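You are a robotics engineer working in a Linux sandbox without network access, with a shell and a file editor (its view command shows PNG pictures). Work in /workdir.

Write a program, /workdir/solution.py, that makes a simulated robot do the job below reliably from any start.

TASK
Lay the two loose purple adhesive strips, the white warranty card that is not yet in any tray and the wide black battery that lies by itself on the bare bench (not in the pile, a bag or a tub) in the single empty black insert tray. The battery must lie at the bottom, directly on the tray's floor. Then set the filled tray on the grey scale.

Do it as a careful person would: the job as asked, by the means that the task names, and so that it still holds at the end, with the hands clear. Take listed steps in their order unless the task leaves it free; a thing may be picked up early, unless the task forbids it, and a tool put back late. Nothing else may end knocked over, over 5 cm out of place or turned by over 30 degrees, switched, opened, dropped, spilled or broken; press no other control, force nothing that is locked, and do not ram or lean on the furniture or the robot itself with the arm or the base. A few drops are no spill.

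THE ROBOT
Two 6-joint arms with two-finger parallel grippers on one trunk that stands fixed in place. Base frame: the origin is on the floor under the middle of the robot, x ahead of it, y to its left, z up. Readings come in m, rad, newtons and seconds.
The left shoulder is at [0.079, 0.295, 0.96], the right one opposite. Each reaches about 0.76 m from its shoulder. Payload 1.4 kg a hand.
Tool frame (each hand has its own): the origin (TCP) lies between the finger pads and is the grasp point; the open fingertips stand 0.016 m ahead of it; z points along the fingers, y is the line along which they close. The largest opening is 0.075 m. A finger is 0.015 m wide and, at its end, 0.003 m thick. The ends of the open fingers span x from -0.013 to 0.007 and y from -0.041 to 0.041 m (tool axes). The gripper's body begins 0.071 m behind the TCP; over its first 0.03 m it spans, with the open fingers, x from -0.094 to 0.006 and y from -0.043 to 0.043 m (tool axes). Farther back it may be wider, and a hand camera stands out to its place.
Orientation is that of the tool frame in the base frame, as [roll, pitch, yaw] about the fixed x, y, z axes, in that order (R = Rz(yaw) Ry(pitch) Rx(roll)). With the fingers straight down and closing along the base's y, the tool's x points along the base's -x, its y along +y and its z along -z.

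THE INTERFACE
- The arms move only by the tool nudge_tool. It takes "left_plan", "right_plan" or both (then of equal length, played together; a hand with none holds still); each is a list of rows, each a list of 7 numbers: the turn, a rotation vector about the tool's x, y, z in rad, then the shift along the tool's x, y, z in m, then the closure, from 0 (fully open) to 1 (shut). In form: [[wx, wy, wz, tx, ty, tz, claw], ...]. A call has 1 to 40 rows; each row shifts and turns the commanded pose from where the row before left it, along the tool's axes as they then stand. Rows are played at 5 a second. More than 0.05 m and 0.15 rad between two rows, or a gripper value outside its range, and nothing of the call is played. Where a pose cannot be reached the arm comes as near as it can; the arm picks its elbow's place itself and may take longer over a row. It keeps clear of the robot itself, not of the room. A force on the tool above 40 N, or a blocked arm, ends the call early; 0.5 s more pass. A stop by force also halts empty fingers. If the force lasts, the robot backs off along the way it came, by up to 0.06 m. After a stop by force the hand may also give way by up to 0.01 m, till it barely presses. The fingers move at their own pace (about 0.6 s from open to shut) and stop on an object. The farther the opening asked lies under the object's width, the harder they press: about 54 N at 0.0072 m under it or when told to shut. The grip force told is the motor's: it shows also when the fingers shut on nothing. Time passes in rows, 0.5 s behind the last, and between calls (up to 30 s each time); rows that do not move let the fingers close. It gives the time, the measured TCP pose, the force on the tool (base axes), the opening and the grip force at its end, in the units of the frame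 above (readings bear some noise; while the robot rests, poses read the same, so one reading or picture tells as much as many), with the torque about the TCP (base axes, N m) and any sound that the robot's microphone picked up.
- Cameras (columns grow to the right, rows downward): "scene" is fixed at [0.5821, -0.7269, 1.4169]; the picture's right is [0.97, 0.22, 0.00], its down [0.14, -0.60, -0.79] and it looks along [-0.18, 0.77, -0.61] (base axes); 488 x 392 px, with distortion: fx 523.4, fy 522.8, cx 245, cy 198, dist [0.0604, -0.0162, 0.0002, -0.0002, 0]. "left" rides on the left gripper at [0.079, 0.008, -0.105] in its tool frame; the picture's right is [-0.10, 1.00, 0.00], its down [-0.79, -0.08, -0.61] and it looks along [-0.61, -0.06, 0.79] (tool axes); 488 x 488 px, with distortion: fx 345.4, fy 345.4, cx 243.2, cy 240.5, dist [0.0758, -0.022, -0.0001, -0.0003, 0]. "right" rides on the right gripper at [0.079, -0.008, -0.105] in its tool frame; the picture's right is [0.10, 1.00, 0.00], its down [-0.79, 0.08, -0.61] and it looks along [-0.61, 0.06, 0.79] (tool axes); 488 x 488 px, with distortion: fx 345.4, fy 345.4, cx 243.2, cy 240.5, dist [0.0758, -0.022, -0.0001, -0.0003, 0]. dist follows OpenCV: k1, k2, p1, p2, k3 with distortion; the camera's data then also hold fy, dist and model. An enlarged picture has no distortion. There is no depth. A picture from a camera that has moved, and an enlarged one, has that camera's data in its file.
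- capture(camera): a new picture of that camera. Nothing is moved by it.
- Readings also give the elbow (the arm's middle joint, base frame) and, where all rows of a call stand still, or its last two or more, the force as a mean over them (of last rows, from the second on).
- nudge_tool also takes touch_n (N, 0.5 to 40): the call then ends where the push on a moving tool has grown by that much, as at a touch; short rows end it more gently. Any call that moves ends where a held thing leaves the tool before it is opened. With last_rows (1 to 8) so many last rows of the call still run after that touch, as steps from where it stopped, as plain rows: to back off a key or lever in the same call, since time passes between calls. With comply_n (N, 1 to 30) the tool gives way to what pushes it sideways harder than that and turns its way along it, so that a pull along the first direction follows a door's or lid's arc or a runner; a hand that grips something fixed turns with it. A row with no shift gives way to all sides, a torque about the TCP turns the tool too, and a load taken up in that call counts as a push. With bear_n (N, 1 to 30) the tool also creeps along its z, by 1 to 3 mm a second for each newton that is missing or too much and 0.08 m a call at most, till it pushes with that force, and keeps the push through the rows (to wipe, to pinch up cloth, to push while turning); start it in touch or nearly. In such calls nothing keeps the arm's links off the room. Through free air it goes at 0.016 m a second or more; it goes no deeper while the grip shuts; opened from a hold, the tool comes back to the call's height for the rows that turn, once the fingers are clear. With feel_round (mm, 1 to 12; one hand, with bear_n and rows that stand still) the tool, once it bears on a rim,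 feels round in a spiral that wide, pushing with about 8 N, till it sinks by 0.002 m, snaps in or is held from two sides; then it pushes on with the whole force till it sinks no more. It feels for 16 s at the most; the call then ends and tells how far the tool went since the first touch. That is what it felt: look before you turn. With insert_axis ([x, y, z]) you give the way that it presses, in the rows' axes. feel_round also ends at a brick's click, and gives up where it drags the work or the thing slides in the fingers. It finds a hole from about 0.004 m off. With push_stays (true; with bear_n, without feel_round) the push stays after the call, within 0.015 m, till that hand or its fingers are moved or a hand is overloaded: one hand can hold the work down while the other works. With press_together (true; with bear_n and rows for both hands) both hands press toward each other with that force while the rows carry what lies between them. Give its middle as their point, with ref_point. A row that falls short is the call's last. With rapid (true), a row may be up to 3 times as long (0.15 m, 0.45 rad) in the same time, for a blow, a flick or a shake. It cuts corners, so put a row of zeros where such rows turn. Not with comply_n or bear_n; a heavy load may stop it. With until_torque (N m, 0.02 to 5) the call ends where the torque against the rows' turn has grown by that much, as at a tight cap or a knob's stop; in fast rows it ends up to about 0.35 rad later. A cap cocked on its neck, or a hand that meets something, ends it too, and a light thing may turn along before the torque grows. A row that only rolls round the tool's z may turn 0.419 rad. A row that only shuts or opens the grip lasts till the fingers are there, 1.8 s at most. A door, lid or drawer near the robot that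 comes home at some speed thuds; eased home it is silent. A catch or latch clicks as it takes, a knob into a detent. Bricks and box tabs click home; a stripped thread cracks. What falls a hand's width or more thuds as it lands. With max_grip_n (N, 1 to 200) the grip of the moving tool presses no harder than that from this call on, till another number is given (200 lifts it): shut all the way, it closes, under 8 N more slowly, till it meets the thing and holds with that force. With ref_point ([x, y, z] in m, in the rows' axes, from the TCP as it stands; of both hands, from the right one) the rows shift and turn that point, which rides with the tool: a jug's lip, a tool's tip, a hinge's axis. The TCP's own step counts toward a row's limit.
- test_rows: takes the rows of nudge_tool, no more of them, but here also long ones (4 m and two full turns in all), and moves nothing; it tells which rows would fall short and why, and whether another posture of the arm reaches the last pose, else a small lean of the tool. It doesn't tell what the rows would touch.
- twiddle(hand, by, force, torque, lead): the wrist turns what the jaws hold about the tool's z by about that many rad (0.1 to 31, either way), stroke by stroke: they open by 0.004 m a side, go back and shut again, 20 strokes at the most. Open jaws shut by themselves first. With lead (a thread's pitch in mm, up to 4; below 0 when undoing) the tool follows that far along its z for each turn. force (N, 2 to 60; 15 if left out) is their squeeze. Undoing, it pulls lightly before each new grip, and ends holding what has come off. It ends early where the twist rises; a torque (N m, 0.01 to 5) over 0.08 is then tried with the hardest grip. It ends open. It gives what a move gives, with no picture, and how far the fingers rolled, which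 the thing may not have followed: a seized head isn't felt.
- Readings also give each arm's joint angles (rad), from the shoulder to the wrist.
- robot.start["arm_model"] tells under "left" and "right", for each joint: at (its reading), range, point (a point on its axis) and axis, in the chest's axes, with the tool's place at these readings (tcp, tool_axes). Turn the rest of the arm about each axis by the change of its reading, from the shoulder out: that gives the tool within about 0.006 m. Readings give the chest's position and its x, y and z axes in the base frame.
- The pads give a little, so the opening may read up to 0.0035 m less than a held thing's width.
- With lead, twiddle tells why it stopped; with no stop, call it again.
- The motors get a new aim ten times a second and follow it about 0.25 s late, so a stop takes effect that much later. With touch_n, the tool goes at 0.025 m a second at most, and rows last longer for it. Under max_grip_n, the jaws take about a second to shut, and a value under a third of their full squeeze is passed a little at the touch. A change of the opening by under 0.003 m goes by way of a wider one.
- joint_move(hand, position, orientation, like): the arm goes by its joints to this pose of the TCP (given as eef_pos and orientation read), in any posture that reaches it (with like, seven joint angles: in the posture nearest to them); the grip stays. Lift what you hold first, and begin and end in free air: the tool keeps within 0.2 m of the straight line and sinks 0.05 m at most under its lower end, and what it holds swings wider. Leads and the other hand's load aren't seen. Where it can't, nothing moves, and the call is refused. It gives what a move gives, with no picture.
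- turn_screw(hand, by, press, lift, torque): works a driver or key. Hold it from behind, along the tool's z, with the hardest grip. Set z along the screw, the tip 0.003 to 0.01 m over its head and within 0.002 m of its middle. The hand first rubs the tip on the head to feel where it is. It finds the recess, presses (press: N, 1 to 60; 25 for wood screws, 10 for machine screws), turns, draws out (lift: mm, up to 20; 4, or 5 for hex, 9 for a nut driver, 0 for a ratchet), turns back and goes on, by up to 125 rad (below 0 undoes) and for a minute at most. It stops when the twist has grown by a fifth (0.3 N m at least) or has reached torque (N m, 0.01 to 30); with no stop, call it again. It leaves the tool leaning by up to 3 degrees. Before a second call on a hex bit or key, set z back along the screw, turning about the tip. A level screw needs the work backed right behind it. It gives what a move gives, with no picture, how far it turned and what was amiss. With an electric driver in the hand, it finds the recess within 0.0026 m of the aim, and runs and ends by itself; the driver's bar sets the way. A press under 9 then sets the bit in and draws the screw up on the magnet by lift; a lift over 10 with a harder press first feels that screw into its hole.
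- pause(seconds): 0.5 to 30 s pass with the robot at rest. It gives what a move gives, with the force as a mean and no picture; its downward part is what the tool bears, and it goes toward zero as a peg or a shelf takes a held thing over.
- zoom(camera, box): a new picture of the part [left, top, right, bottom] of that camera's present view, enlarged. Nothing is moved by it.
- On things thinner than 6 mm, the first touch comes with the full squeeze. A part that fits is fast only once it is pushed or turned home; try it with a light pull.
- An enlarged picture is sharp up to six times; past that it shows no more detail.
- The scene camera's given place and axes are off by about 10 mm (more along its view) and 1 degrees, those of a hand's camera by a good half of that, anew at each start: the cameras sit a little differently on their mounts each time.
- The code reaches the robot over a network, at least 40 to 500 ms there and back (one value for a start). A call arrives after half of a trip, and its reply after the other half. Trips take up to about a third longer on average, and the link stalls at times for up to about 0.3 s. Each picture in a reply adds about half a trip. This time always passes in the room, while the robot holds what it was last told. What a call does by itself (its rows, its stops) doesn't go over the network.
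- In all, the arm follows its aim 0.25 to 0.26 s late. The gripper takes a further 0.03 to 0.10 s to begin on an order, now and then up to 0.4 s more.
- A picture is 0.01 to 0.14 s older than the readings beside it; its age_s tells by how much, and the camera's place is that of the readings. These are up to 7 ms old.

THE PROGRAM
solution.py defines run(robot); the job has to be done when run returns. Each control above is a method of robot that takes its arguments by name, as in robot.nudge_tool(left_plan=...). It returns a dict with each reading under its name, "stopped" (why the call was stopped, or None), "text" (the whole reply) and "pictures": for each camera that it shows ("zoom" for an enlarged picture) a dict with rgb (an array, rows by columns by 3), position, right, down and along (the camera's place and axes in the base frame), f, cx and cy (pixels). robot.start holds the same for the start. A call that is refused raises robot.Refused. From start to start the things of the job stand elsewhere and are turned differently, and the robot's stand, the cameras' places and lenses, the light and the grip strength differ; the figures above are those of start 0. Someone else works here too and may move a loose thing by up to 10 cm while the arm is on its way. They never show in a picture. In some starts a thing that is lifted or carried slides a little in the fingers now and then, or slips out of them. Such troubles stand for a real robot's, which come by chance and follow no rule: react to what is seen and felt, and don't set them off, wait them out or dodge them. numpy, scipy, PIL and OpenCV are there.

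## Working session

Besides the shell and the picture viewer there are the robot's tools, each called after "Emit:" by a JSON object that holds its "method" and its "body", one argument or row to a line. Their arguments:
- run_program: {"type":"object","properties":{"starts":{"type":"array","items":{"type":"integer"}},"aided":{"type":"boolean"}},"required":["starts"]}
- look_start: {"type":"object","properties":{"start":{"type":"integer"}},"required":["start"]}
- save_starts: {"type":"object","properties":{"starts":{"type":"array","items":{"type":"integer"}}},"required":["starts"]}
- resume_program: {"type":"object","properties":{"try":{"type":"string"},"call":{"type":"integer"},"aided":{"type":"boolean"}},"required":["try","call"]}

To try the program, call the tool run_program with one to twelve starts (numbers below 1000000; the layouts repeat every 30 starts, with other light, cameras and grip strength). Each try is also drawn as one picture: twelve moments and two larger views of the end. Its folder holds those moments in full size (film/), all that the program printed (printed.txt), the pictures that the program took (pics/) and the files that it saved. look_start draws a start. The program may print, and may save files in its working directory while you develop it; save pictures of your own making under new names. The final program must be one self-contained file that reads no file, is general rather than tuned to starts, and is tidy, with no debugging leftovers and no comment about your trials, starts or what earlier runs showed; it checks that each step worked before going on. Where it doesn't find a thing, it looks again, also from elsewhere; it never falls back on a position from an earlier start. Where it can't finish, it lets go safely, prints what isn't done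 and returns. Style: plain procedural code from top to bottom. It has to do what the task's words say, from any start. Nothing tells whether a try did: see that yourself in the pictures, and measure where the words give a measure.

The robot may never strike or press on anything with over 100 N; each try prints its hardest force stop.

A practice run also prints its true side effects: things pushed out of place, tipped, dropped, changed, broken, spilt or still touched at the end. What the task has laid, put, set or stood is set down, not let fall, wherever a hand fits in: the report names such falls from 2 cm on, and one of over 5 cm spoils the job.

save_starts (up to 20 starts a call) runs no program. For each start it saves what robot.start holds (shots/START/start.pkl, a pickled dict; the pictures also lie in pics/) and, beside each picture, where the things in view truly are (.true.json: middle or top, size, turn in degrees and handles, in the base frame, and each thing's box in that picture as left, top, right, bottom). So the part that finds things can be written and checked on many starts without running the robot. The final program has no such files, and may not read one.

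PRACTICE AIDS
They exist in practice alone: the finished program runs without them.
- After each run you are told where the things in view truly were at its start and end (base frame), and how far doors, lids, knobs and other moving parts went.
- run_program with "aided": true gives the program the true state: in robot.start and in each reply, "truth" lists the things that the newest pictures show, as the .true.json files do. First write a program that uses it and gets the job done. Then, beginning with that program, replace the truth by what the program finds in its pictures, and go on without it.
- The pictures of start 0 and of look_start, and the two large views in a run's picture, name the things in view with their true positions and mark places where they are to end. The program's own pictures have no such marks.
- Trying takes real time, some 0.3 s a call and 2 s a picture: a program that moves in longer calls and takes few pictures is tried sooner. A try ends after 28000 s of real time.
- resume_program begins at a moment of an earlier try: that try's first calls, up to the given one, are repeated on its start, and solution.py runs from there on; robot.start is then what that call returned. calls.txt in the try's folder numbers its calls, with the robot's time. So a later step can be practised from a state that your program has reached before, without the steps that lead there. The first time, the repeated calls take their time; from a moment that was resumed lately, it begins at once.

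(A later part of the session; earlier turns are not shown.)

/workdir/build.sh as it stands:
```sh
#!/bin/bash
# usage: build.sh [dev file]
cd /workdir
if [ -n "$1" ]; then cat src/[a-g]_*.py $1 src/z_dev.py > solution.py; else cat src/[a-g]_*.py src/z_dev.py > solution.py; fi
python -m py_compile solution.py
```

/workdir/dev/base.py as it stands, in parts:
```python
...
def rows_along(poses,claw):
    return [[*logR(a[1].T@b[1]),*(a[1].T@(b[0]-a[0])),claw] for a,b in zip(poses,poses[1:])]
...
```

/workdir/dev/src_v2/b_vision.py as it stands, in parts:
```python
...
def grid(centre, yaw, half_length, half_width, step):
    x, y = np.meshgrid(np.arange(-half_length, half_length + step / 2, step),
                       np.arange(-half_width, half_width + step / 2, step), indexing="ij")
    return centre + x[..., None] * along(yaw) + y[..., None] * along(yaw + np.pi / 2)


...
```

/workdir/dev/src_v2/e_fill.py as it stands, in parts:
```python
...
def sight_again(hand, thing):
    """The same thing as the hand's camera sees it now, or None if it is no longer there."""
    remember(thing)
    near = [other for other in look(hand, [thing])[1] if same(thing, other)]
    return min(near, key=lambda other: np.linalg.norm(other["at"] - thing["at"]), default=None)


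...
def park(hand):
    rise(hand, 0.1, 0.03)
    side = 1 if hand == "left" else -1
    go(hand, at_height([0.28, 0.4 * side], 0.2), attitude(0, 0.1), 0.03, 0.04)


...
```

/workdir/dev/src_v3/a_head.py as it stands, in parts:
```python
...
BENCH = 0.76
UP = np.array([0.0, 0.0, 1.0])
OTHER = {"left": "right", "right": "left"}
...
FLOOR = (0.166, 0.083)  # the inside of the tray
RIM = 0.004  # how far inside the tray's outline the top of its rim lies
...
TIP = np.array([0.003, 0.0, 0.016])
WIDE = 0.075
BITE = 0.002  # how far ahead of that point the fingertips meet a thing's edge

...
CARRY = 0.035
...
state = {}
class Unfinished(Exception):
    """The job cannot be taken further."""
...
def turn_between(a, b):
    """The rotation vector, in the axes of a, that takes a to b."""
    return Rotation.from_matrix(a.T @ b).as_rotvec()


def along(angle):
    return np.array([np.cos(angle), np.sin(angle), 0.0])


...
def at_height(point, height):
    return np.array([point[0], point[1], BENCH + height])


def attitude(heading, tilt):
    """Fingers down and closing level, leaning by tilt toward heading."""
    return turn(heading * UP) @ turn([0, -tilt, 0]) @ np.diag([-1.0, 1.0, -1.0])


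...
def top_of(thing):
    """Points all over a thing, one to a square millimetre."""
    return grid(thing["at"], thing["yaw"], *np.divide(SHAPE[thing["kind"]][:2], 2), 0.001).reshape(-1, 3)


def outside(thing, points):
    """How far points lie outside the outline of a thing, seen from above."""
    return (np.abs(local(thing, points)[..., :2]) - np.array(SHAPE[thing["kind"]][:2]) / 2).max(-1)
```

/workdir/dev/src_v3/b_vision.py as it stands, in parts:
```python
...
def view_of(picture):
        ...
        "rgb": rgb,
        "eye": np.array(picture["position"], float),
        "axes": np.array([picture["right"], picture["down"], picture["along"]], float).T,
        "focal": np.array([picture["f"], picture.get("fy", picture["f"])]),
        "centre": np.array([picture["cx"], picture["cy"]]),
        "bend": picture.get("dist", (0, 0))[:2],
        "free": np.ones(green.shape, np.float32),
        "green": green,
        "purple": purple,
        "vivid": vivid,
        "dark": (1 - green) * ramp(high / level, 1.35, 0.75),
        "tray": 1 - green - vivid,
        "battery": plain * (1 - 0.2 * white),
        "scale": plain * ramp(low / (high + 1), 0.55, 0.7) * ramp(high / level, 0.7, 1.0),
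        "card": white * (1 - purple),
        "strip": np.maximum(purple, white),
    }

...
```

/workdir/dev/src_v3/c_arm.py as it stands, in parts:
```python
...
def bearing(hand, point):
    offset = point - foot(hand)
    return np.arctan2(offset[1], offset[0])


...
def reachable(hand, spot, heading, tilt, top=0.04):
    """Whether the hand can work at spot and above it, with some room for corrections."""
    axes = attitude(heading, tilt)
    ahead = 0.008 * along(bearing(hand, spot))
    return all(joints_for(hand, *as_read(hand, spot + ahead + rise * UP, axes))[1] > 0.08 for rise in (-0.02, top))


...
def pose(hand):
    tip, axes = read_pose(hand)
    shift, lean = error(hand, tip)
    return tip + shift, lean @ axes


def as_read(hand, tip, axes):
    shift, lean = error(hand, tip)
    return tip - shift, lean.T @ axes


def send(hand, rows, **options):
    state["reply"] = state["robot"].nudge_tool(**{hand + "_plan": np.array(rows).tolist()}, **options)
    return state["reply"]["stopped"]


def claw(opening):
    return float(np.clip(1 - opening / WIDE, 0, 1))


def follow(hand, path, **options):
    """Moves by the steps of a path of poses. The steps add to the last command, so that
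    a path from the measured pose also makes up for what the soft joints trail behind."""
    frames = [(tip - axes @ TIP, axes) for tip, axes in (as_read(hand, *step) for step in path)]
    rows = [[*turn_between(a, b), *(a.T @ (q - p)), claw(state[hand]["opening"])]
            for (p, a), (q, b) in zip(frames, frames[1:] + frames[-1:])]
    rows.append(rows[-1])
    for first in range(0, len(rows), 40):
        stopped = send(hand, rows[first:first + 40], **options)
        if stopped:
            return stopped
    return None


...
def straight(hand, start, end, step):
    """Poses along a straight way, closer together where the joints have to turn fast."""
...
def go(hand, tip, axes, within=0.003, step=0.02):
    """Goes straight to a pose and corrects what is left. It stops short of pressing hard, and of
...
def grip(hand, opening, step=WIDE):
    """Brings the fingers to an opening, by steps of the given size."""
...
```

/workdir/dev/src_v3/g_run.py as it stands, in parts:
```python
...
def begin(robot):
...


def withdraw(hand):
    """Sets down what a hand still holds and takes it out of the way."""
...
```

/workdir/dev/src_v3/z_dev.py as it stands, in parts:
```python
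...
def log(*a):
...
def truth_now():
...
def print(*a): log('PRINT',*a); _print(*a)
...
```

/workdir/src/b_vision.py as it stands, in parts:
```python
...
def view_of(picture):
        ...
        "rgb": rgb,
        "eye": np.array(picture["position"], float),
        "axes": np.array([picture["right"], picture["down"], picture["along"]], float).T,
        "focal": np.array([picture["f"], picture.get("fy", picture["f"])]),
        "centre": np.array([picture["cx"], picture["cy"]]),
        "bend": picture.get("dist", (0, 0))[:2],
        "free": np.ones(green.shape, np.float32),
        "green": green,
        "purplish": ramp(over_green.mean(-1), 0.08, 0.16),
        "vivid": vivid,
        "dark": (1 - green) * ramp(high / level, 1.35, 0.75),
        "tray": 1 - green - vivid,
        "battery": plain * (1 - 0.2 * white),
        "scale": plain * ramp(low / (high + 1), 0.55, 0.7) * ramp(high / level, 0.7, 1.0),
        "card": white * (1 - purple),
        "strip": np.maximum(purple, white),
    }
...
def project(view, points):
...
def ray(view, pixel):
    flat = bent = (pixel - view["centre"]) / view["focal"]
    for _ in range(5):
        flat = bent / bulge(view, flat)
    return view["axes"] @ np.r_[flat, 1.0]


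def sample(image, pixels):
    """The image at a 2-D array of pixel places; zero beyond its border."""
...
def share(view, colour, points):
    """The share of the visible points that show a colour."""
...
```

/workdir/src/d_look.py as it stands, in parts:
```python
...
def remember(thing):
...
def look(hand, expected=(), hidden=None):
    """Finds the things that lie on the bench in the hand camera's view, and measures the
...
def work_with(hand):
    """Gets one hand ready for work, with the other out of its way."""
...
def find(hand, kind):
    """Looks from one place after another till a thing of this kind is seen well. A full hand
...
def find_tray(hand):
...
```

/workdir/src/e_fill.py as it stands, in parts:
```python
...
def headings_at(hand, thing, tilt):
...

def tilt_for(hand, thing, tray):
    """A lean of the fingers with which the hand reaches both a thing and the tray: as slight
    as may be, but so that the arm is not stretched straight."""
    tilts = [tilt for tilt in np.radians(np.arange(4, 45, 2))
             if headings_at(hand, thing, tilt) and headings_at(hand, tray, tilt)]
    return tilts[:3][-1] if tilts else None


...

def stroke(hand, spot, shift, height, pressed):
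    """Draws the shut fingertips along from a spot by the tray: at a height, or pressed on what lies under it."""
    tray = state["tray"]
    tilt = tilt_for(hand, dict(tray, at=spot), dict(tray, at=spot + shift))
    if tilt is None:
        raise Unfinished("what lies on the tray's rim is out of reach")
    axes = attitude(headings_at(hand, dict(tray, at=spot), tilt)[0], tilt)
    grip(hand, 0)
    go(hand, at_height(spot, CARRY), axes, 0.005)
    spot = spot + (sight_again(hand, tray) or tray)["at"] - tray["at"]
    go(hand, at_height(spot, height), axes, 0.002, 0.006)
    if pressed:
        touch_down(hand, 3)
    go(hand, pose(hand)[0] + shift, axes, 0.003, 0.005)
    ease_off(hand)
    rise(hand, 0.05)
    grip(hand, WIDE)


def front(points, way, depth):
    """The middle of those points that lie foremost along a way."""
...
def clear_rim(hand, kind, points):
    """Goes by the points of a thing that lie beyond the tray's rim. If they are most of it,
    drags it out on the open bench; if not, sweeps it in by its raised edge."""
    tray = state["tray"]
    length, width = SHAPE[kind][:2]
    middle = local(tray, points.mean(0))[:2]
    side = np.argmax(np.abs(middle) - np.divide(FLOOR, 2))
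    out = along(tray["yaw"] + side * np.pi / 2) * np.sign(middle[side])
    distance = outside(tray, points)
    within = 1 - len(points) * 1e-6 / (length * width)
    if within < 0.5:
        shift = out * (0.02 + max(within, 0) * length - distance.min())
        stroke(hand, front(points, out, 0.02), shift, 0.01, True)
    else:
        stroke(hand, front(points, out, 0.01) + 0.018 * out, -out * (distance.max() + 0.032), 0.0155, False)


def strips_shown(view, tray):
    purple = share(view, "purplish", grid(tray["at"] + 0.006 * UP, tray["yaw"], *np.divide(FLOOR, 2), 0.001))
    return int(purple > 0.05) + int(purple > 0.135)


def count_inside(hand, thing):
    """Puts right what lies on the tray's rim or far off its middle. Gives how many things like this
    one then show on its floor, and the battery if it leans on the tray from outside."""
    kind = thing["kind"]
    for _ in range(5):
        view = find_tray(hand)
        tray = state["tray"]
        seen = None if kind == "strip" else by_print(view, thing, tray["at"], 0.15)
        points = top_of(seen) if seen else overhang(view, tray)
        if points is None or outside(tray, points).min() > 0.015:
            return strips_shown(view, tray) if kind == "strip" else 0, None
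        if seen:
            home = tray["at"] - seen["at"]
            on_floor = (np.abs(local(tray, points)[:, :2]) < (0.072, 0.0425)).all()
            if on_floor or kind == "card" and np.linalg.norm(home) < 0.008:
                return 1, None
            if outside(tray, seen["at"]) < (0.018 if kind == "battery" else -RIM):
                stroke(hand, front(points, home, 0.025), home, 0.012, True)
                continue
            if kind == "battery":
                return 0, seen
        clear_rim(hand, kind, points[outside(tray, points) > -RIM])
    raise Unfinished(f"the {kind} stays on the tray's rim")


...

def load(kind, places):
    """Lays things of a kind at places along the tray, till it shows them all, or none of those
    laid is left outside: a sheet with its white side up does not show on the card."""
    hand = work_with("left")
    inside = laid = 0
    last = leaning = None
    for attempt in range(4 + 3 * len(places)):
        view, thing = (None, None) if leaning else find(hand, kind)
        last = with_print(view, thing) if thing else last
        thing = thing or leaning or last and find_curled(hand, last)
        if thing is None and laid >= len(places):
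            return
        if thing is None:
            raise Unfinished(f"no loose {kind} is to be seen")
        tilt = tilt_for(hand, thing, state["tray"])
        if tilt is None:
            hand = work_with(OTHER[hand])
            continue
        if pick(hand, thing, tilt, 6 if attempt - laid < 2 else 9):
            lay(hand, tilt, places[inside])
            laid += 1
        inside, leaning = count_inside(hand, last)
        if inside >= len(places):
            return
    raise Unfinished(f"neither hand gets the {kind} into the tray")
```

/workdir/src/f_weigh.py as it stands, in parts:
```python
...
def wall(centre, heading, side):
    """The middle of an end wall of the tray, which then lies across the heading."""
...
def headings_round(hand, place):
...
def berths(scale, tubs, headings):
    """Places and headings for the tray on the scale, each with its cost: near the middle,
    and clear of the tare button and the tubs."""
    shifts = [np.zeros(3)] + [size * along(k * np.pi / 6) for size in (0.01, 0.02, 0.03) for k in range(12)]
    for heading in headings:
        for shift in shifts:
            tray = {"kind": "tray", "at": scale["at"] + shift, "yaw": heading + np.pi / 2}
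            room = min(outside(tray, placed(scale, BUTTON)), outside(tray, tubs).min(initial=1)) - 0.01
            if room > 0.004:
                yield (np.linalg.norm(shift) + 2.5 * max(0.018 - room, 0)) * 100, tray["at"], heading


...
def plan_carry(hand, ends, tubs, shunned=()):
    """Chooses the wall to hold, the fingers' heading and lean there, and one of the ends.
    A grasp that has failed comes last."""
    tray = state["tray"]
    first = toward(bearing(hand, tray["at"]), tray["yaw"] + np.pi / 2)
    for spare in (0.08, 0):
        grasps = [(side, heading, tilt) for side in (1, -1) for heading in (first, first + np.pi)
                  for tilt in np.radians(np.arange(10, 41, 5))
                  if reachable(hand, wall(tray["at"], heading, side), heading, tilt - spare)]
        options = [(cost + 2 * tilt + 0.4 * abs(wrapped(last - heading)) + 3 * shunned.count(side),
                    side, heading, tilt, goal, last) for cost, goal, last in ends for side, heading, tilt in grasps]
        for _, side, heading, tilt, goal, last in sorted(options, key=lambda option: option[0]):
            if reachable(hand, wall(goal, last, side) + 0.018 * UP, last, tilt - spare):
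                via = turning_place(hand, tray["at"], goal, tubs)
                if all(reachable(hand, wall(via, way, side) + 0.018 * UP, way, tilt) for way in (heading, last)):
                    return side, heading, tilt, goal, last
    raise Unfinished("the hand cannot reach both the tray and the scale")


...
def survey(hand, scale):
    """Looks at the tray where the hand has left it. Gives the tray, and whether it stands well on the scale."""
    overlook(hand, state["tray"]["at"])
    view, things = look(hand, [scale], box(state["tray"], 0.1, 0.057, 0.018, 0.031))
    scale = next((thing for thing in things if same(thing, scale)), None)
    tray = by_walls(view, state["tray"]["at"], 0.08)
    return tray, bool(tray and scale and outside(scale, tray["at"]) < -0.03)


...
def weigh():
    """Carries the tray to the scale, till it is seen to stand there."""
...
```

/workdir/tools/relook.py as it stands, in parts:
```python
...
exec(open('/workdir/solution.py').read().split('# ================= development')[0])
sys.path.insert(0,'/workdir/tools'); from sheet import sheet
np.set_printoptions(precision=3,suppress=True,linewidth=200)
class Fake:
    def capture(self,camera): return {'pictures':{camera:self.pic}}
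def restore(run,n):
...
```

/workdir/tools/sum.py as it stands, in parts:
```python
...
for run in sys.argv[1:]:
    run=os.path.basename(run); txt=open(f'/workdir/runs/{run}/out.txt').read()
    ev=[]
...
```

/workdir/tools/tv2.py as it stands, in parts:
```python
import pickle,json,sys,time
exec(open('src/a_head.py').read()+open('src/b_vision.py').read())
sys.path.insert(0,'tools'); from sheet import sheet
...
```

```bash
cd /workdir && python - <<'E'
def sub(path, old, new):
    s=open(path).read(); assert s.count(old)==1,(path,old[:60],s.count(old)); open(path,'w').write(s.replace(old,new))
sub('src/c_arm.py','''def follow(hand, path, **options):
    """Moves by the steps of a path of poses. The steps add to the last command, so that
    a path from the measured pose also makes up for what the soft joints trail behind."""
    frames = [(tip - axes @ TIP, axes) for tip, axes in (as_read(hand, *step) for step in path)]
    rows = [[*turn_between(a, b), *(a.T @ (q - p)), claw(state[hand]["opening"])]
            for (p, a), (q, b) in zip(frames, frames[1:] + frames[-1:])]
    rows.append(rows[-1])
    for first in range(0, len(rows), 40):
        stopped = send(hand, rows[first:first + 40], **options)
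        if stopped:
            return stopped
    return None
''','''def rows_along(hand, path):
    frames = [(tip - axes @ TIP, axes) for tip, axes in (as_read(hand, *step) for step in path)]
    return [np.r_[turn_between(a, b), a.T @ (q - p), claw(state[hand]["opening"])].tolist()
            for (p, a), (q, b) in zip(frames, frames[1:])]


def spares_trunk(hand, tip, axes):
    """Whether the arm gets to a pose, and a little nearer, without meeting the robot's own body."""
    rows = rows_along(hand, [pose(hand), (tip - [0.015, 0, 0], axes)])
    return "robot's body" not in state["robot"].test_rows(**{hand + "_plan": rows})["text"]


def follow(hand, path):
    """Moves by the steps of a path of poses, and rests. The steps add to the last command, so
    that a path from the measured pose also makes up for what the soft joints trail behind."""
    rows = rows_along(hand, path + 2 * path[-1:])
    for first in range(0, len(rows), 40):
        stopped = send(hand, rows[first:first + 40])
        if stopped:
            return stopped
    return None
''')
sub('src/c_arm.py','''def send(hand, rows, **options):
    state["reply"] = state["robot"].nudge_tool(**{hand + "_plan": np.array(rows).tolist()}, **options)
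''','''def send(hand, rows):
    state["reply"] = state["robot"].nudge_tool(**{hand + "_plan": rows})
''')
sub('src/f_weigh.py','''                  if reachable(hand, wall(tray["at"], heading, side), heading, tilt - spare)]
''','''                  if reachable(hand, wall(tray["at"], heading, side), heading, tilt - spare)
                  and spares_trunk(hand, wall(tray["at"], heading, side), attitude(heading, tilt))]
''')
sub('src/b_vision.py','''        "purplish": ramp''','''        "purple": purple,
        "purplish": ramp''')
sub('src/e_fill.py','''def strips_shown(view, tray):''','''def tuck_in(hand, view):
    """Draws in a strip that lies in the tray with its end up on the rim. Tells whether there was one."""
    tray = state["tray"]
    points = top_of(tray) + 0.01 * UP
    points = points[sample(view["purple"] * view["free"], project(view, points[None]))[0] > 0.5]
    caught = points[outside(tray, points) > -RIM]
    if len(caught) < 30:
        return False
    inner = points[(outside(tray, points) < -0.02) & (np.linalg.norm(points - caught.mean(0), axis=1) < 0.035)]
    if len(inner) < 60:
        return False
    way = inner.mean(0) - caught.mean(0)
    stroke(hand, inner.mean(0), 0.02 * way / np.linalg.norm(way), 0.012, True)
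    return True


def strips_shown(view, tray):''')
sub('src/e_fill.py','''    for _ in range(5):
        view = find_tray(hand)
        tray = state["tray"]
        seen = None if''','''    for attempt in range(6):
        view = find_tray(hand)
        tray = state["tray"]
        seen = None if''')
sub('src/e_fill.py','''            return strips_shown(view, tray) if kind == "strip" else 0, None
''','''            if kind == "strip" and attempt < 3 and tuck_in(hand, view):
                continue
            return strips_shown(view, tray) if kind == "strip" else 0, None
''')
E
grep -n "options\b" src/c_arm.py src/e_fill.py src/d_look.py; grep -n "send(\|follow(" src/*.py
./build.sh
cat > /tmp/tuck.py <<'E'
import sys,glob,os; sys.path.insert(0,'/workdir/tools')
import relook; from relook import *
import re
for run in sorted(glob.glob('/workdir/runs/039_*')+glob.glob('/workdir/runs/041_*')+glob.glob('/workdir/runs/037_*')):
    name=os.path.basename(run)
    txt=open(run+'/out.txt').read()
    i=txt.find('> load (strip')
    for n in re.findall(r'\[(\d+)\] *< count_inside',txt[i:]) if i>0 else []:
        h,l=restore(name,int(n)); view,things=look(h); tr=[t for t in things if t['kind']=='tray']
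        if not tr: print(name,n,'no tray'); continue
        tray=tr[0]; points = top_of(tray) + 0.01 * UP
        points = points[sample(view["purple"] * view["free"], project(view, points[None]))[0] > 0.5]
        caught = points[outside(tray, points) > -RIM]
        pp=share(view, "purplish", grid(tray["at"] + 0.006 * UP, tray["yaw"], *np.divide(FLOOR, 2), 0.001))
        print(name[:3]+name[9:],n,len(points),len(caught),round(pp,3),end=' | ')
E
python /tmp/tuck.py
```

```text
src/c_arm.py:64:def send(hand, rows):
src/c_arm.py:85:def follow(hand, path):
src/c_arm.py:90:        stopped = send(hand, rows[first:first + 40])
src/c_arm.py:125:        stopped = follow(hand, straight(hand, pose(hand), (aim, axes), step))
src/c_arm.py:147:        if not send(hand, [[0] * 6 + [claw(width)] for width in (*widths, opening)]):
src/c_arm.py:165:    follow(hand, [(tip + s * shift, turn(s * (twist + roll)) @ axes) for s in np.linspace(0, 1, 4)])
03726 150 1211 0 0.092 | 03726 188 2547 0 0.189 | 03727 226 1493 0 0.104 | 03727 261 2272 0 0.161 | 03728 159 1127 0 0.099 | 03728 194 2448 0 0.193 | 03930 141 1442 0 0.1 | 03930 197 1378 0 0.098 | 03930 237 2802 0 0.198 | 03931 112 783 0 0.093 | 03931 145 1808 0 0.188 | 03932 203 1393 0 0.092 | 03932 236 2805 0 0.186 | 03933 129 1362 0 0.098 | 03933 176 2785 0 0.201 | 03934 115 1362 0 0.098 | 03934 158 1300 0 0.095 | 03934 194 1358 0 0.098 | 03935 116 1396 0 0.093 | 03935 162 2858 0 0.193 | 03936 125 1282 0 0.111 | 03936 158 2550 0 0.209 | 03937 120 1272 0 0.091 | 03937 156 2664 0 0.191 | 03938 124 1411 0 0.102 | 03938 157 2619 0 0.194 | 03939 117 1224 0 0.09 | 03939 159 2525 0 0.185 | 03940 121 1268 0 0.092 | 03940 152 2774 0 0.199 | 03941 128 1349 0 0.098 | 03941 185 2866 0 0.203 | 04130 135 1452 0 0.098 | 04130 170 2877 0 0.199 | 04136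 167 1284 0 0.11 | 04136 205 2588 0 0.21 | 04138 125 1341 0 0.098 | 04138 165 2805 0 0.202 | 04141 153 1424 0 0.101 | 04141 193 2845 0 0.201 | 04142 138 1336 0 0.098 | 04142 176 2660 0 0.193 | 04143 117 0 0 0.0 | 04143 153 1440 0 0.097 | 04143 187 3024 0 0.204 | 04144 158 1394 87 0.083 | 04144 206 2453 99 0.153 | 04145 127 1426 0 0.099 | 04145 158 2841 0 0.202 | 04146 113 1293 0 0.096 | 04146 157 1290 0 0.096 | 04146 191 2636 0 0.195 | 04147 142 1326 0 0.098 | 04147 182 2574 0 0.19 | 04148 110 1250 0 0.09 | 04148 149 2637 0 0.191 | 04149 115 1164 0 0.084 | 04149 154 2377 0 0.175 | 
```

```bash
cd /workdir && cat > dev/x18.py <<'E'

def run(robot):
    begin(robot)
    hand=work_with('left')
    count_inside(hand,{'kind':'strip'})
    weigh()
    withdraw('right')
E
./build.sh dev/x18.py
```

```text
(no output)
```

Emit:
{"method": "resume_program", "body": {
  "try": "041_start44",
  "call": 206,
  "aided": true
}}

```text
start 44: the program ran to its end; ended at 519 s after 124 calls; force stops 0; side effects: none; picture: runs/044_start44/film.png
truly, at the start (base frame, m): wide battery middle [0.516, -0.092, 0.762], turned -45.0 degrees; insert top [0.395, 0.044, 0.762], turned -45.0 degrees; adhesive strip middle [0.569, 0.074, 0.76], its own corners [[0.538, 0.068, 0.76], [0.557, 0.045, 0.76], [0.6, 0.08, 0.76], [0.582, 0.104, 0.76]], 100% lying open; adhesive strip middle [0.605, 0.046, 0.76], its own corners [[0.575, 0.035, 0.76], [0.598, 0.015, 0.76], [0.634, 0.057, 0.76], [0.612, 0.077, 0.76]], 100% lying open; warranty card middle [0.523, 0.127, 0.76], its own corners [[0.476, 0.12, 0.76], [0.525, 0.079, 0.76], [0.571, 0.134, 0.76], [0.522, 0.175, 0.76]], 100% lying open; insert tray middle [0.396, 0.042, 0.767], turned -45.0 degrees; check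 scale middle [0.687, -0.343, 0.769], turned 121.0 degrees; phone battery middle [0.601, 0.334, 0.821], turned -173.0 degrees; phone battery middle [0.603, 0.33, 0.807], turned -165.0 degrees; phone battery middle [0.604, 0.335, 0.816], turned -170.0 degrees; phone battery middle [0.604, 0.334, 0.812], turned -169.0 degrees; phone battery middle [0.606, 0.324, 0.78], turned -154.0 degrees; phone battery middle [0.606, 0.322, 0.776], turned -151.0 degrees; phone battery middle [0.606, 0.322, 0.771], turned -150.0 degrees; phone battery middle [0.604, 0.329, 0.767], turned -147.0 degrees; phone battery middle [0.603, 0.331, 0.762], turned -145.0 degrees
truly, at the end (base frame, m): wide battery middle [0.69, -0.337, 0.782], turned -32.0 degrees; insert top [0.692, -0.334, 0.78], turned -32.0 degrees; adhesive strip middle [0.689, -0.348, 0.785], its own corners [[0.66, -0.362, 0.785], [0.684, -0.38, 0.785], [0.717, -0.334, 0.786], [0.693, -0.317, 0.785]], 100% lying open; adhesive strip middle [0.719, -0.341, 0.786], its own corners [[0.689, -0.351, 0.785], [0.711, -0.371, 0.786], [0.749, -0.33, 0.786], [0.727, -0.31, 0.786]], 100% lying open; warranty card middle [0.699, -0.33, 0.785], its own corners [[0.712, -0.376, 0.784], [0.747, -0.323, 0.784], [0.686, -0.283, 0.784], [0.652, -0.337, 0.784]], 100% lying open; insert tray middle [0.693, -0.335, 0.785], turned -32.0 degrees; check scale middle [0.687, -0.343, 0.769], turned 121.0 degrees; phone battery middle [0.606, 0.324, 0.78], turned -154.0 degrees; phone battery middle [0.606, 0.322, 0.776], turned -151.0 degrees; phone battery middle [0.606, 0.322, 0.771], turned -150.0 degrees
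truly, parts that move: check scale tare button slides from 0 (shut) to 2 (open) mm: -0 at the start, -0 to -0 on the way, -0 at the end; long-cell contact arm turns from 0 (shut) to 108 (open) degrees: 108 at the start, 108 to 108 on the way, 108 at the end
```

Emit:
{"method": "resume_program", "body": {
  "try": "041_start43",
  "call": 187,
  "aided": true
}}

```text
start 43: the program ran to its end; ended at 433 s after 94 calls; force stops 0; side effects: none; picture: runs/045_start43/film.png
truly, at the start (base frame, m): wide battery middle [0.445, -0.021, 0.762], turned -45.0 degrees; insert top [0.324, 0.115, 0.762], turned -45.0 degrees; adhesive strip middle [0.498, 0.145, 0.76], its own corners [[0.467, 0.139, 0.76], [0.486, 0.116, 0.76], [0.53, 0.151, 0.76], [0.511, 0.174, 0.76]], 100% lying open; adhesive strip middle [0.534, 0.117, 0.76], its own corners [[0.504, 0.106, 0.76], [0.527, 0.086, 0.76], [0.564, 0.128, 0.76], [0.541, 0.148, 0.76]], 100% lying open; warranty card middle [0.452, 0.198, 0.76], its own corners [[0.405, 0.191, 0.76], [0.454, 0.15, 0.76], [0.5, 0.205, 0.76], [0.451, 0.246, 0.76]], 100% lying open; insert tray middle [0.325, 0.113, 0.767], turned -45.0 degrees; check scale middle [0.634, -0.225, 0.769], turned -132.0 degrees; check scale tare button middle [0.553, -0.221, 0.779], slid to -0.0 (shut 0.0, open 0.002); phone battery middle [0.531, 0.405, 0.821], turned -173.0 degrees; phone battery middle [0.533, 0.406, 0.816], turned -170.0 degrees; phone battery middle [0.532, 0.401, 0.807], turned -165.0 degrees; phone battery middle [0.533, 0.405, 0.812], turned -169.0 degrees; phone battery middle [0.536, 0.403, 0.803], turned -164.0 degrees; phone battery middle [0.535, 0.398, 0.794], turned -156.0 degrees; phone battery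 middle [0.61, 0.062, 0.765], turned 45.0 degrees; phone battery middle [0.536, 0.403, 0.798], turned -163.0 degrees
truly, at the end (base frame, m): wide battery middle [0.629, -0.213, 0.782], turned -78.0 degrees; insert top [0.63, -0.211, 0.78], turned -78.0 degrees; adhesive strip middle [0.633, -0.233, 0.785], its own corners [[0.603, -0.223, 0.785], [0.609, -0.252, 0.785], [0.664, -0.242, 0.785], [0.658, -0.213, 0.785]], 100% lying open; adhesive strip middle [0.627, -0.202, 0.785], its own corners [[0.597, -0.192, 0.785], [0.602, -0.222, 0.785], [0.657, -0.212, 0.785], [0.652, -0.183, 0.785]], 100% lying open; warranty card middle [0.629, -0.216, 0.784], its own corners [[0.654, -0.175, 0.784], [0.591, -0.187, 0.784], [0.604, -0.257, 0.784], [0.667, -0.246, 0.784]], 100% lying open; insert tray middle [0.63, -0.213, 0.785], turned -78.0 degrees; check scale middle [0.634, -0.225, 0.769], turned -132.0 degrees; check scale tare button middle [0.553, -0.221, 0.779], slid to -0.0 (shut 0.0, open 0.002)
truly, parts that move: check scale tare button slides from 0 (shut) to 2 (open) mm: -0 at the start, -0 to -0 on the way, -0 at the end; long-cell contact arm turns from 0 (shut) to 108 (open) degrees: 108 at the start, 108 to 108 on the way, 108 at the end; short-cell contact arm turns from 0 (shut) to 108 (open) degrees: 108 at the start, 108 to 108 on the way, 108 at the end
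```

```bash
cd /workdir && ./build.sh && cat > tools/cover.py <<'E'
import sys,glob,json; sys.path.insert(0,'/workdir/tools')
import relook; from relook import *
class R: start={}
begin(R())
relook.spares_trunk=lambda *a:True
offs={'near':(-0.036,0.035),'mid':(0,0),'far':(0.035,-0.036),'left':(0,0.071)}
import collections
trays=collections.Counter()
for f in glob.glob('/workdir/shots/*/pics/*scene.true.json')+glob.glob('/workdir/shots/*/*scene.true.json'):
    d=json.load(open(f)); d=d if isinstance(d,list) else d.get('things',d)
    for t in d:
        if t['name']=='insert tray' and t['centre'][1]<0.4: trays[tuple(np.round(t['centre'][:2],2))]+=1
print(trays)
for (tx,ty) in trays:
    o=np.array([tx-0.361,ty-0.078,0]); tray=dict(kind='tray',at=np.array([tx,ty,BENCH]),yaw=-np.pi/4)
    print('tray',tx,ty)
    for dy in np.arange(0.1,-0.101,-0.025):
        line=''
        for dx in np.arange(-0.1,0.101,0.025):
            if np.hypot(dx,dy)>0.105: line+='      '; continue
            c=''
            for dyaw in (-0.4,0,0.4):
                b=dict(kind='battery',at=np.array([0.481+dx,-0.057+dy,BENCH])+o,yaw=-np.pi/4+dyaw)
                c+='L' if tilt_for('left',b,tray) is not None else 'R' if tilt_for('right',b,tray) is not None else '-'
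            line+=f' {c}  '
        print(line)
E
python tools/cover.py
```

```text
Counter({(np.float64(0.36), np.float64(0.08)): 18, (np.float64(0.32), np.float64(0.11)): 9, (np.float64(0.4), np.float64(0.04)): 7, (np.float64(0.4), np.float64(0.11)): 3, (np.float64(0.36), np.float64(0.15)): 2, (np.float64(0.43), np.float64(0.08)): 1})
tray 0.4 0.04
                   LLL   LLL   LLL                    
             LLL   LLL   LLL   LLL   LLL              
       LLL   LLL   LLL   LLL   LLL   LLL   -LL        
 LLL   LLL   LLL   LLL   LLL   LLL   LLL   -LL   --R  
 LLL   LLL   LLL   LLL   LLL   LLL   -LL   --R   --R  
 LLL   LLL   LLL   LLL   LLL   LLL   -RR   -RR   --R  
       LLL   LLL   LLL   LLL   RLR   -RR   -RR        
             LLL   LLL   RLR   RRR   -RR              
                   RLR   RRR   RRR                    
tray 0.36 0.08
                   LLL   LLL   LLL                    
             LLL   LLL   LLL   LLL   LLL              
       LLL   LLL   LLL   LLL   LLL   LLL   LLL        
 LLL   LLL   LLL   LLL   LLL   LLL   LLL   LLL   LLL  
 LLL   LLL   LLL   LLL   LLL   LLL   LLL   LLL   LLL  
 LLL   LLL   LLL   LLL   LLL   LLL   LLL   LLL   -LL  
       LLL   LLL   LLL   LLL   LLL   LLL   LLL        
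             LLL   LLL   LLL   LLL   LLL              
                   LLL   LLL   LLL                    
tray 0.32 0.11
                   LLL   LLL   LLL                    
             LLL   LLL   LLL   LLL   LLL              
       LLL   LLL   LLL   LLL   LLL   LLL   LLL        
 LLL   LLL   LLL   LLL   LLL   LLL   LLL   LLL   LLL  
 LLL   LLL   LLL   LLL   LLL   LLL   LLL   LLL   LLL  
 LLL   LLL   LLL   LLL   LLL   LLL   LLL   LLL   LLL  
       LLL   LLL   LLL   LLL   LLL   LLL   LLL        
             LLL   LLL   LLL   LLL   LLL              
                   LLL   LLL   LLL                    
tray 0.43 0.08
                   LLL   LLL   LLL                    
             LLL   LLL   LLL   LLL   LLL              
       LLL   LLL   LLL   LLL   LLL   LLL   -LL        
 LLL   LLL   LLL   LLL   LLL   LLL   -LL   -LL   ---  
 LLL   LLL   LLL   LLL   LLL   LLL   -LL   ---   ---  
 LLL   LLL   LLL   LLL   LLL   -LL   ---   ---   ---  
       LLL   LLL   LLL   LLL   -L-   ---   ---        
             LLL   LLL   -L-   ---   ---              
                   -L-   ---   ---                    
tray 0.36 0.15
                   LLL   LLL   LLL                    
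             LLL   LLL   LLL   LLL   LLL              
       LLL   LLL   LLL   LLL   LLL   LLL   LLL        
 LLL   LLL   LLL   LLL   LLL   LLL   LLL   LLL   LLL  
 LLL   LLL   LLL   LLL   LLL   LLL   LLL   LLL   LLL  
 LLL   LLL   LLL   LLL   LLL   LLL   LLL   LLL   LLL  
       LLL   LLL   LLL   LLL   LLL   LLL   LLL        
             LLL   LLL   LLL   LLL   LLL              
                   LLL   LLL   LLL                    
tray 0.4 0.11
                   LLL   LLL   LLL                    
             LLL   LLL   LLL   LLL   LLL              
       LLL   LLL   LLL   LLL   LLL   LLL   LLL        
 LLL   LLL   LLL   LLL   LLL   LLL   LLL   LLL   -LL  
 LLL   LLL   LLL   LLL   LLL   LLL   LLL   LLL   -LL  
 LLL   LLL   LLL   LLL   LLL   LLL   LLL   -LL   ---  
       LLL   LLL   LLL   LLL   LLL   LLL   -LL        
             LLL   LLL   LLL   LLL   -LL              
                   LLL   LLL   -LL                    
```

```bash
cd /workdir && cat > tools/cover2.py <<'E'
import sys,glob,json,re; sys.path.insert(0,'/workdir/tools')
import relook; from relook import *
from multiprocessing import Pool
class R: start={}
begin(R())
relook.spares_trunk=lambda *a:True
def one(a):
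    x,y,yaw=a
    state['tray']=dict(kind='tray',at=np.array([0.396,0.042,BENCH]),yaw=-np.pi/4)
    scale=dict(kind='scale',at=np.array([x,y,BENCH]),yaw=yaw); tubs=np.zeros((0,3))
    try:
        ends=list(berths(scale,tubs,headings_round('right',scale['at'])))
        p=plan_carry('right',ends,tubs); return str(int(round(np.linalg.norm(p[3]-scale['at'])*100)))
    except Unfinished: return '-'
seen=[]
for f in sorted(glob.glob('/workdir/shots/*/pics/*scene.true.json')+glob.glob('/workdir/shots/*/*scene.true.json')):
    d=json.load(open(f)); d=d if isinstance(d,list) else d.get('things',d)
    tr=[t['centre'][:2] for t in d if t['name']=='insert tray' and t['centre'][1]<0.4]; sc=[t['centre'][:2] for t in d if t['name']=='check scale']
    seen.append((int(re.search(r'shots/(\d+)',f).group(1)),tr,sc))
print([(s[0],s[1][0][0],s[2][0] if s[2] else None) for s in sorted(seen) if s[0]<30])
xs=np.arange(0.66,0.83,0.02)
print('      ',xs.round(2))
with Pool(2) as p:
    for y in (-0.15,-0.3,-0.42):
        r=p.map(one,[(x,y,yaw) for x in xs for yaw in (0,1.6,2.5,4)])
        print(y,' '.join(''.join(r[i:i+4]) for i in range(0,len(r),4)),flush=True)
E
time python tools/cover2.py
```

```text
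[(0, 0.361, [0.574, -0.218]), (1, 0.361, [0.552, -0.223]), (2, 0.325, [0.583, -0.254]), (3, 0.396, [0.599, -0.251]), (4, 0.396, [0.593, -0.206]), (5, 0.361, [0.616, -0.255]), (6, 0.325, [0.542, -0.191]), (7, 0.325, [0.569, -0.184]), (8, 0.361, [0.617, -0.271]), (9, 0.361, [0.591, -0.261]), (10, 0.361, [0.612, -0.254]), (11, 0.396, [0.651, -0.332]), (12, 0.361, [0.583, -0.173]), (13, 0.325, [0.634, -0.225]), (14, 0.396, [0.687, -0.343]), (15, 0.325, [0.593, -0.281]), (16, 0.361, [0.66, -0.303]), (17, 0.361, [0.61, -0.285]), (18, 0.361, [0.653, -0.274]), (19, 0.361, [0.631, -0.195]), (20, 0.361, [0.61, -0.258]), (21, 0.396, [0.656, -0.274]), (22, 0.396, [0.637, -0.316]), (23, 0.325, [0.605, -0.189]), (24, 0.361, [0.58, -0.266]), (25, 0.396, [0.645, -0.279]), (26, 0.361, [0.642, -0.32]), (27, 0.431, [0.719, -0.276]), (28, 0.361, [0.6, -0.222]), (29, 0.396, [0.668, -0.234])]
       [0.66 0.68 0.7  0.72 0.74 0.76 0.78 0.8  0.82]
-0.15 0000 0000 1112 3313 3--3 ---- ---- ---- ----
-0.3 0000 0000 0001 1122 3233 3--3 ---- ---- ----
-0.42 0000 0001 0001 2332 33-3 ---- ---- ---- ----
real	0m29.143s
user	0m54.492s
sys	0m0.150s
```

```bash
cd /workdir && python - <<'E'
def sub(path, old, new):
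    s=open(path).read(); assert s.count(old)==1,(path,old[:60],s.count(old)); open(path,'w').write(s.replace(old,new))
f='src/e_fill.py'
sub(f,'''def tilt_for(hand, thing, tray):
    """A lean of the fingers with which the hand reaches both a thing and the tray: as slight
    as may be, but so that the arm is not stretched straight."""
    tilts = [tilt for tilt in np.radians(np.arange(4, 45, 2))
             if headings_at(hand, thing, tilt) and headings_at(hand, tray, tilt)]
    return tilts[:3][-1] if tilts else None
''','''def slight(tilts):
    """Of the leans that would do, a slight one, though not the one that stretches the arm straight."""
    return tilts[:3][-1] if tilts else None


def tilt_for(hand, thing, tray):
    """A lean of the fingers with which the hand reaches both a thing and the tray."""
    return slight([tilt for tilt in TILTS if headings_at(hand, thing, tilt) and headings_at(hand, tray, tilt)])
''')
sub('src/a_head.py','''BITE = 0.002''','''TILTS = np.radians(np.arange(4, 45, 2))  # the fingers may lean this far, to reach farther
BITE = 0.002''')
sub(f,'''def stroke(hand, spot, shift, height, pressed):
    """Draws the shut fingertips along from a spot by the tray: at a height, or pressed on what lies under it."""
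    tray = state["tray"]
    tilt = tilt_for(hand, dict(tray, at=spot), dict(tray, at=spot + shift))
    if tilt is None:
        raise Unfinished("what lies on the tray's rim is out of reach")
    axes = attitude(headings_at(hand, dict(tray, at=spot), tilt)[0], tilt)
    grip(hand, 0)
    go(hand, at_height(spot, CARRY), axes, 0.005)
    spot = spot + (sight_again(hand, tray) or tray)["at"] - tray["at"]
''','''def stroke(hand, guide, spot, shift, height, pressed):
    """Draws the shut fingertips along from a spot on or by a thing that serves as their
    guide: at a height, or pressed on what lies there."""
    heading = bearing(hand, spot)
    tilt = slight([tilt for tilt in TILTS if all(reachable(hand, at, heading, tilt) for at in (spot, spot + shift))])
    if tilt is None:
        raise Unfinished(f"the {guide['kind']} is out of reach")
    axes = attitude(heading, tilt)
    grip(hand, 0)
    go(hand, at_height(spot, CARRY), axes, 0.005)
    spot = spot + (sight_again(hand, guide) or guide)["at"] - guide["at"]
''')
s=open(f).read()
s=s.replace('stroke(hand, front(','stroke(hand, tray, front(').replace('stroke(hand, inner.mean','stroke(hand, tray, inner.mean')
open(f,'w').write(s)
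sub(f,'''def load(kind, places):''','''def draw_nearer(kind):
    """Lets the right hand slide a thing toward the left one, which does not reach it."""
    hand = work_with("right")
    thing = find(hand, kind)[1]
    if thing:
        way = -along(bearing("left", thing["at"]))
        stroke(hand, thing, thing["at"] + 0.01 * way, 0.06 * way, 0.01, True)
        remember(dict(thing, at=thing["at"] + 0.06 * way))
    work_with("left")


def load(kind, places):''')
sub(f,'''            hand = work_with(OTHER[hand])
''','''            draw_nearer(kind)
''')
sub(f,'''f"neither hand gets the {kind} into the tray"''','''f"the hand does not get the {kind} into the tray"''')
f='src/f_weigh.py'
sub(f,'''    shifts = [np.zeros(3)] + [size * along(k * np.pi / 6) for size in (0.01, 0.02, 0.03) for k in range(12)]''',
'''    shifts = [np.zeros(3)] + [size * along(k * np.pi / 6) for size in (0.01, 0.02, 0.03, 0.045) for k in range(12)]''')
sub(f,'''outside(scale, tray["at"]) < -0.03)''','''outside(scale, tray["at"]) < -0.025)''')
E
cat > dev/x19.py <<'E'

_run0=run
def run(robot):
    begin(robot)
    hand=work_with('right')
    thing=find(hand,'battery')[1]
    stroke(hand,thing,thing['at'],np.array([0.055,-0.06,0]),0.01,True)
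    log('INJECT moved',truth_now())
    park(hand)
    robot.start=dict(state['reply'],pictures=robot.capture(camera='scene')['pictures'])
    _run0(robot)
E
./build.sh dev/x19.py; grep -n "stroke(" src/*.py; python tools/cover2.py | tail -4
```

```text
src/e_fill.py:151:def stroke(hand, guide, spot, shift, height, pressed):
src/e_fill.py:189:        stroke(hand, tray, front(points, out, 0.02), shift, 0.01, True)
src/e_fill.py:191:        stroke(hand, tray, front(points, out, 0.01) + 0.018 * out, -out * (distance.max() + 0.032), 0.0155, False)
src/e_fill.py:206:    stroke(hand, tray, inner.mean(0), 0.02 * way / np.linalg.norm(way), 0.012, True)
src/e_fill.py:234:                stroke(hand, tray, front(points, home, 0.025), home, 0.012, True)
src/e_fill.py:261:        stroke(hand, thing, thing["at"] + 0.01 * way, 0.06 * way, 0.01, True)
       [0.66 0.68 0.7  0.72 0.74 0.76 0.78 0.8  0.82]
-0.15 0000 0000 1112 3554 5555 ---- ---- ---- ----
-0.3 0000 0000 0001 1122 3433 34-4 ---- ---- ----
-0.42 0000 0001 0001 2332 4344 4--4 ---- ---- ----
```

Emit:
{"method": "run_program", "body": {
  "starts": [27,14],
  "aided": true
}}

```text
start 27: the program ran to its end; ended at 505 s after 323 calls; force stops 0; side effects: none; picture: runs/046_start27/film.png
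truly, at the start (base frame, m): wide battery middle [0.552, -0.056, 0.762], turned -45.0 degrees; insert top [0.43, 0.079, 0.762], turned -45.0 degrees; adhesive strip middle [0.605, 0.11, 0.76], its own corners [[0.573, 0.104, 0.76], [0.592, 0.081, 0.76], [0.636, 0.116, 0.76], [0.617, 0.139, 0.76]], 100% lying open; adhesive strip middle [0.64, 0.082, 0.76], its own corners [[0.61, 0.07, 0.76], [0.633, 0.051, 0.76], [0.67, 0.093, 0.76], [0.647, 0.113, 0.76]], 100% lying open; warranty card middle [0.559, 0.163, 0.76], its own corners [[0.511, 0.156, 0.76], [0.56, 0.115, 0.76], [0.606, 0.17, 0.76], [0.557, 0.211, 0.76]], 100% lying open; insert tray middle [0.431, 0.078, 0.767], turned -45.0 degrees; check scale middle [0.719, -0.276, 0.769], turned -150.0 degrees; check scale tare button middle [0.643, -0.249, 0.779], slid to -0.0 (shut 0.0, open 0.002); phone battery middle [0.637, 0.37, 0.821], turned -173.0 degrees; phone battery middle [0.639, 0.37, 0.816], turned -170.0 degrees; phone battery middle [0.638, 0.366, 0.807], turned -165.0 degrees; phone battery middle [0.639, 0.369, 0.812], turned -169.0 degrees; phone battery middle [0.642, 0.367, 0.803], turned -164.0 degrees; phone battery middle [0.641, 0.363, 0.794], turned -156.0 degrees; phone battery middle [0.642, 0.367, 0.798], turned -163.0 degrees; phone battery middle [0.642, 0.361, 0.789], turned -157.0 degrees
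truly, at the end (base frame, m): wide battery middle [0.692, -0.327, 0.782], turned -129.0 degrees; insert top [0.701, -0.322, 0.78], turned -130.0 degrees; adhesive strip middle [0.661, -0.352, 0.785], its own corners [[0.652, -0.322, 0.785], [0.631, -0.344, 0.785], [0.67, -0.383, 0.785], [0.692, -0.361, 0.785]], 100% lying open; adhesive strip middle [0.685, -0.323, 0.785], its own corners [[0.673, -0.293, 0.785], [0.654, -0.316, 0.785], [0.696, -0.353, 0.785], [0.716, -0.33, 0.785]], 100% lying open; warranty card middle [0.679, -0.332, 0.784], its own corners [[0.727, -0.326, 0.784], [0.68, -0.284, 0.784], [0.632, -0.337, 0.784], [0.679, -0.38, 0.784]], 100% lying open; insert tray middle [0.7, -0.324, 0.785], turned -130.0 degrees; check scale middle [0.719, -0.276, 0.769], turned -150.0 degrees; phone battery middle [0.637, 0.37, 0.821], turned -173.0 degrees; phone battery middle [0.639, 0.37, 0.816], turned -170.0 degrees; phone battery middle [0.639, 0.369, 0.812], turned -169.0 degrees; phone battery middle [0.638, 0.366, 0.807], turned -165.0 degrees; phone battery middle [0.642, 0.367, 0.803], turned -164.0 degrees; phone battery middle [0.642, 0.367, 0.798], turned -163.0 degrees; phone battery middle [0.641, 0.363, 0.794], turned -156.0 degrees; phone battery middle [0.642, 0.361, 0.789], turned -157.0 degrees; phone battery middle [0.642, 0.359, 0.785], turned -157.0 degrees
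truly, parts that move: check scale tare button slides from 0 (shut) to 2 (open) mm: -0 at the start, -0 to -0 on the way, -0 at the end
The filled tray stands on the scale.

start 14: the program ran to its end; ended at 577 s after 389 calls; force stops 0; side effects: none; picture: runs/046_start14/film.png
truly, at the start (base frame, m): wide battery middle [0.516, -0.092, 0.762], turned -45.0 degrees; insert top [0.395, 0.044, 0.762], turned -45.0 degrees; adhesive strip middle [0.569, 0.074, 0.76], its own corners [[0.538, 0.068, 0.76], [0.557, 0.045, 0.76], [0.6, 0.08, 0.76], [0.582, 0.104, 0.76]], 100% lying open; adhesive strip middle [0.605, 0.046, 0.76], its own corners [[0.575, 0.035, 0.76], [0.598, 0.015, 0.76], [0.634, 0.058, 0.76], [0.612, 0.077, 0.76]], 100% lying open; warranty card middle [0.523, 0.127, 0.76], its own corners [[0.476, 0.12, 0.76], [0.525, 0.079, 0.76], [0.571, 0.135, 0.76], [0.522, 0.176, 0.76]], 100% lying open; insert tray middle [0.396, 0.043, 0.767], turned -45.0 degrees; check scale middle [0.687, -0.343, 0.769], turned 121.0 degrees
truly, at the end (base frame, m): wide battery middle [0.69, -0.343, 0.782], turned -30.0 degrees; insert top [0.688, -0.341, 0.78], turned -30.0 degrees; adhesive strip middle [0.704, -0.349, 0.785], its own corners [[0.676, -0.364, 0.785], [0.701, -0.381, 0.785], [0.733, -0.334, 0.785], [0.708, -0.318, 0.785]], 100% lying open; adhesive strip middle [0.679, -0.331, 0.785], its own corners [[0.651, -0.346, 0.785], [0.676, -0.363, 0.785], [0.707, -0.316, 0.785], [0.682, -0.3, 0.785]], 100% lying open; warranty card middle [0.686, -0.34, 0.785], its own corners [[0.703, -0.385, 0.785], [0.733, -0.328, 0.784], [0.669, -0.295, 0.785], [0.639, -0.351, 0.785]], 100% lying open; insert tray middle [0.69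, -0.342, 0.785], turned -30.0 degrees; check scale middle [0.687, -0.343, 0.769], turned 121.0 degrees; front filled anti-static bag middle [0.272, 0.599, 0.764]; adhesive strip middle [0.44, 0.646, 0.803], its own corners [[0.411, 0.635, 0.803], [0.433, 0.615, 0.803], [0.47, 0.658, 0.803], [0.447, 0.677, 0.803]], 100% lying open; insert tray middle [0.483, 0.616, 0.807], turned -49.0 degrees; insert tray middle [0.483, 0.614, 0.794], turned -50.0 degrees; warranty card middle [0.485, 0.625, 0.803], its own corners [[0.485, 0.673, 0.803], [0.437, 0.63, 0.803], [0.486, 0.577, 0.803], [0.533, 0.62, 0.803]], 100% lying open; insert tray middle [0.482, 0.612, 0.78], turned -49.0 degrees; insert tray middle [0.482, 0.61, 0.767], turned -50.0 degrees; phone battery middle [0.608, 0.368, 0.825], turned -89.0 degrees; phone battery middle [0.601, 0.335, 0.821], turned -173.0 degrees
truly, parts that move: check scale tare button slides from 0 (shut) to 2 (open) mm: -0 at the start, -0 to -0 on the way, -0 at the end
The filled tray stands on the scale.
```

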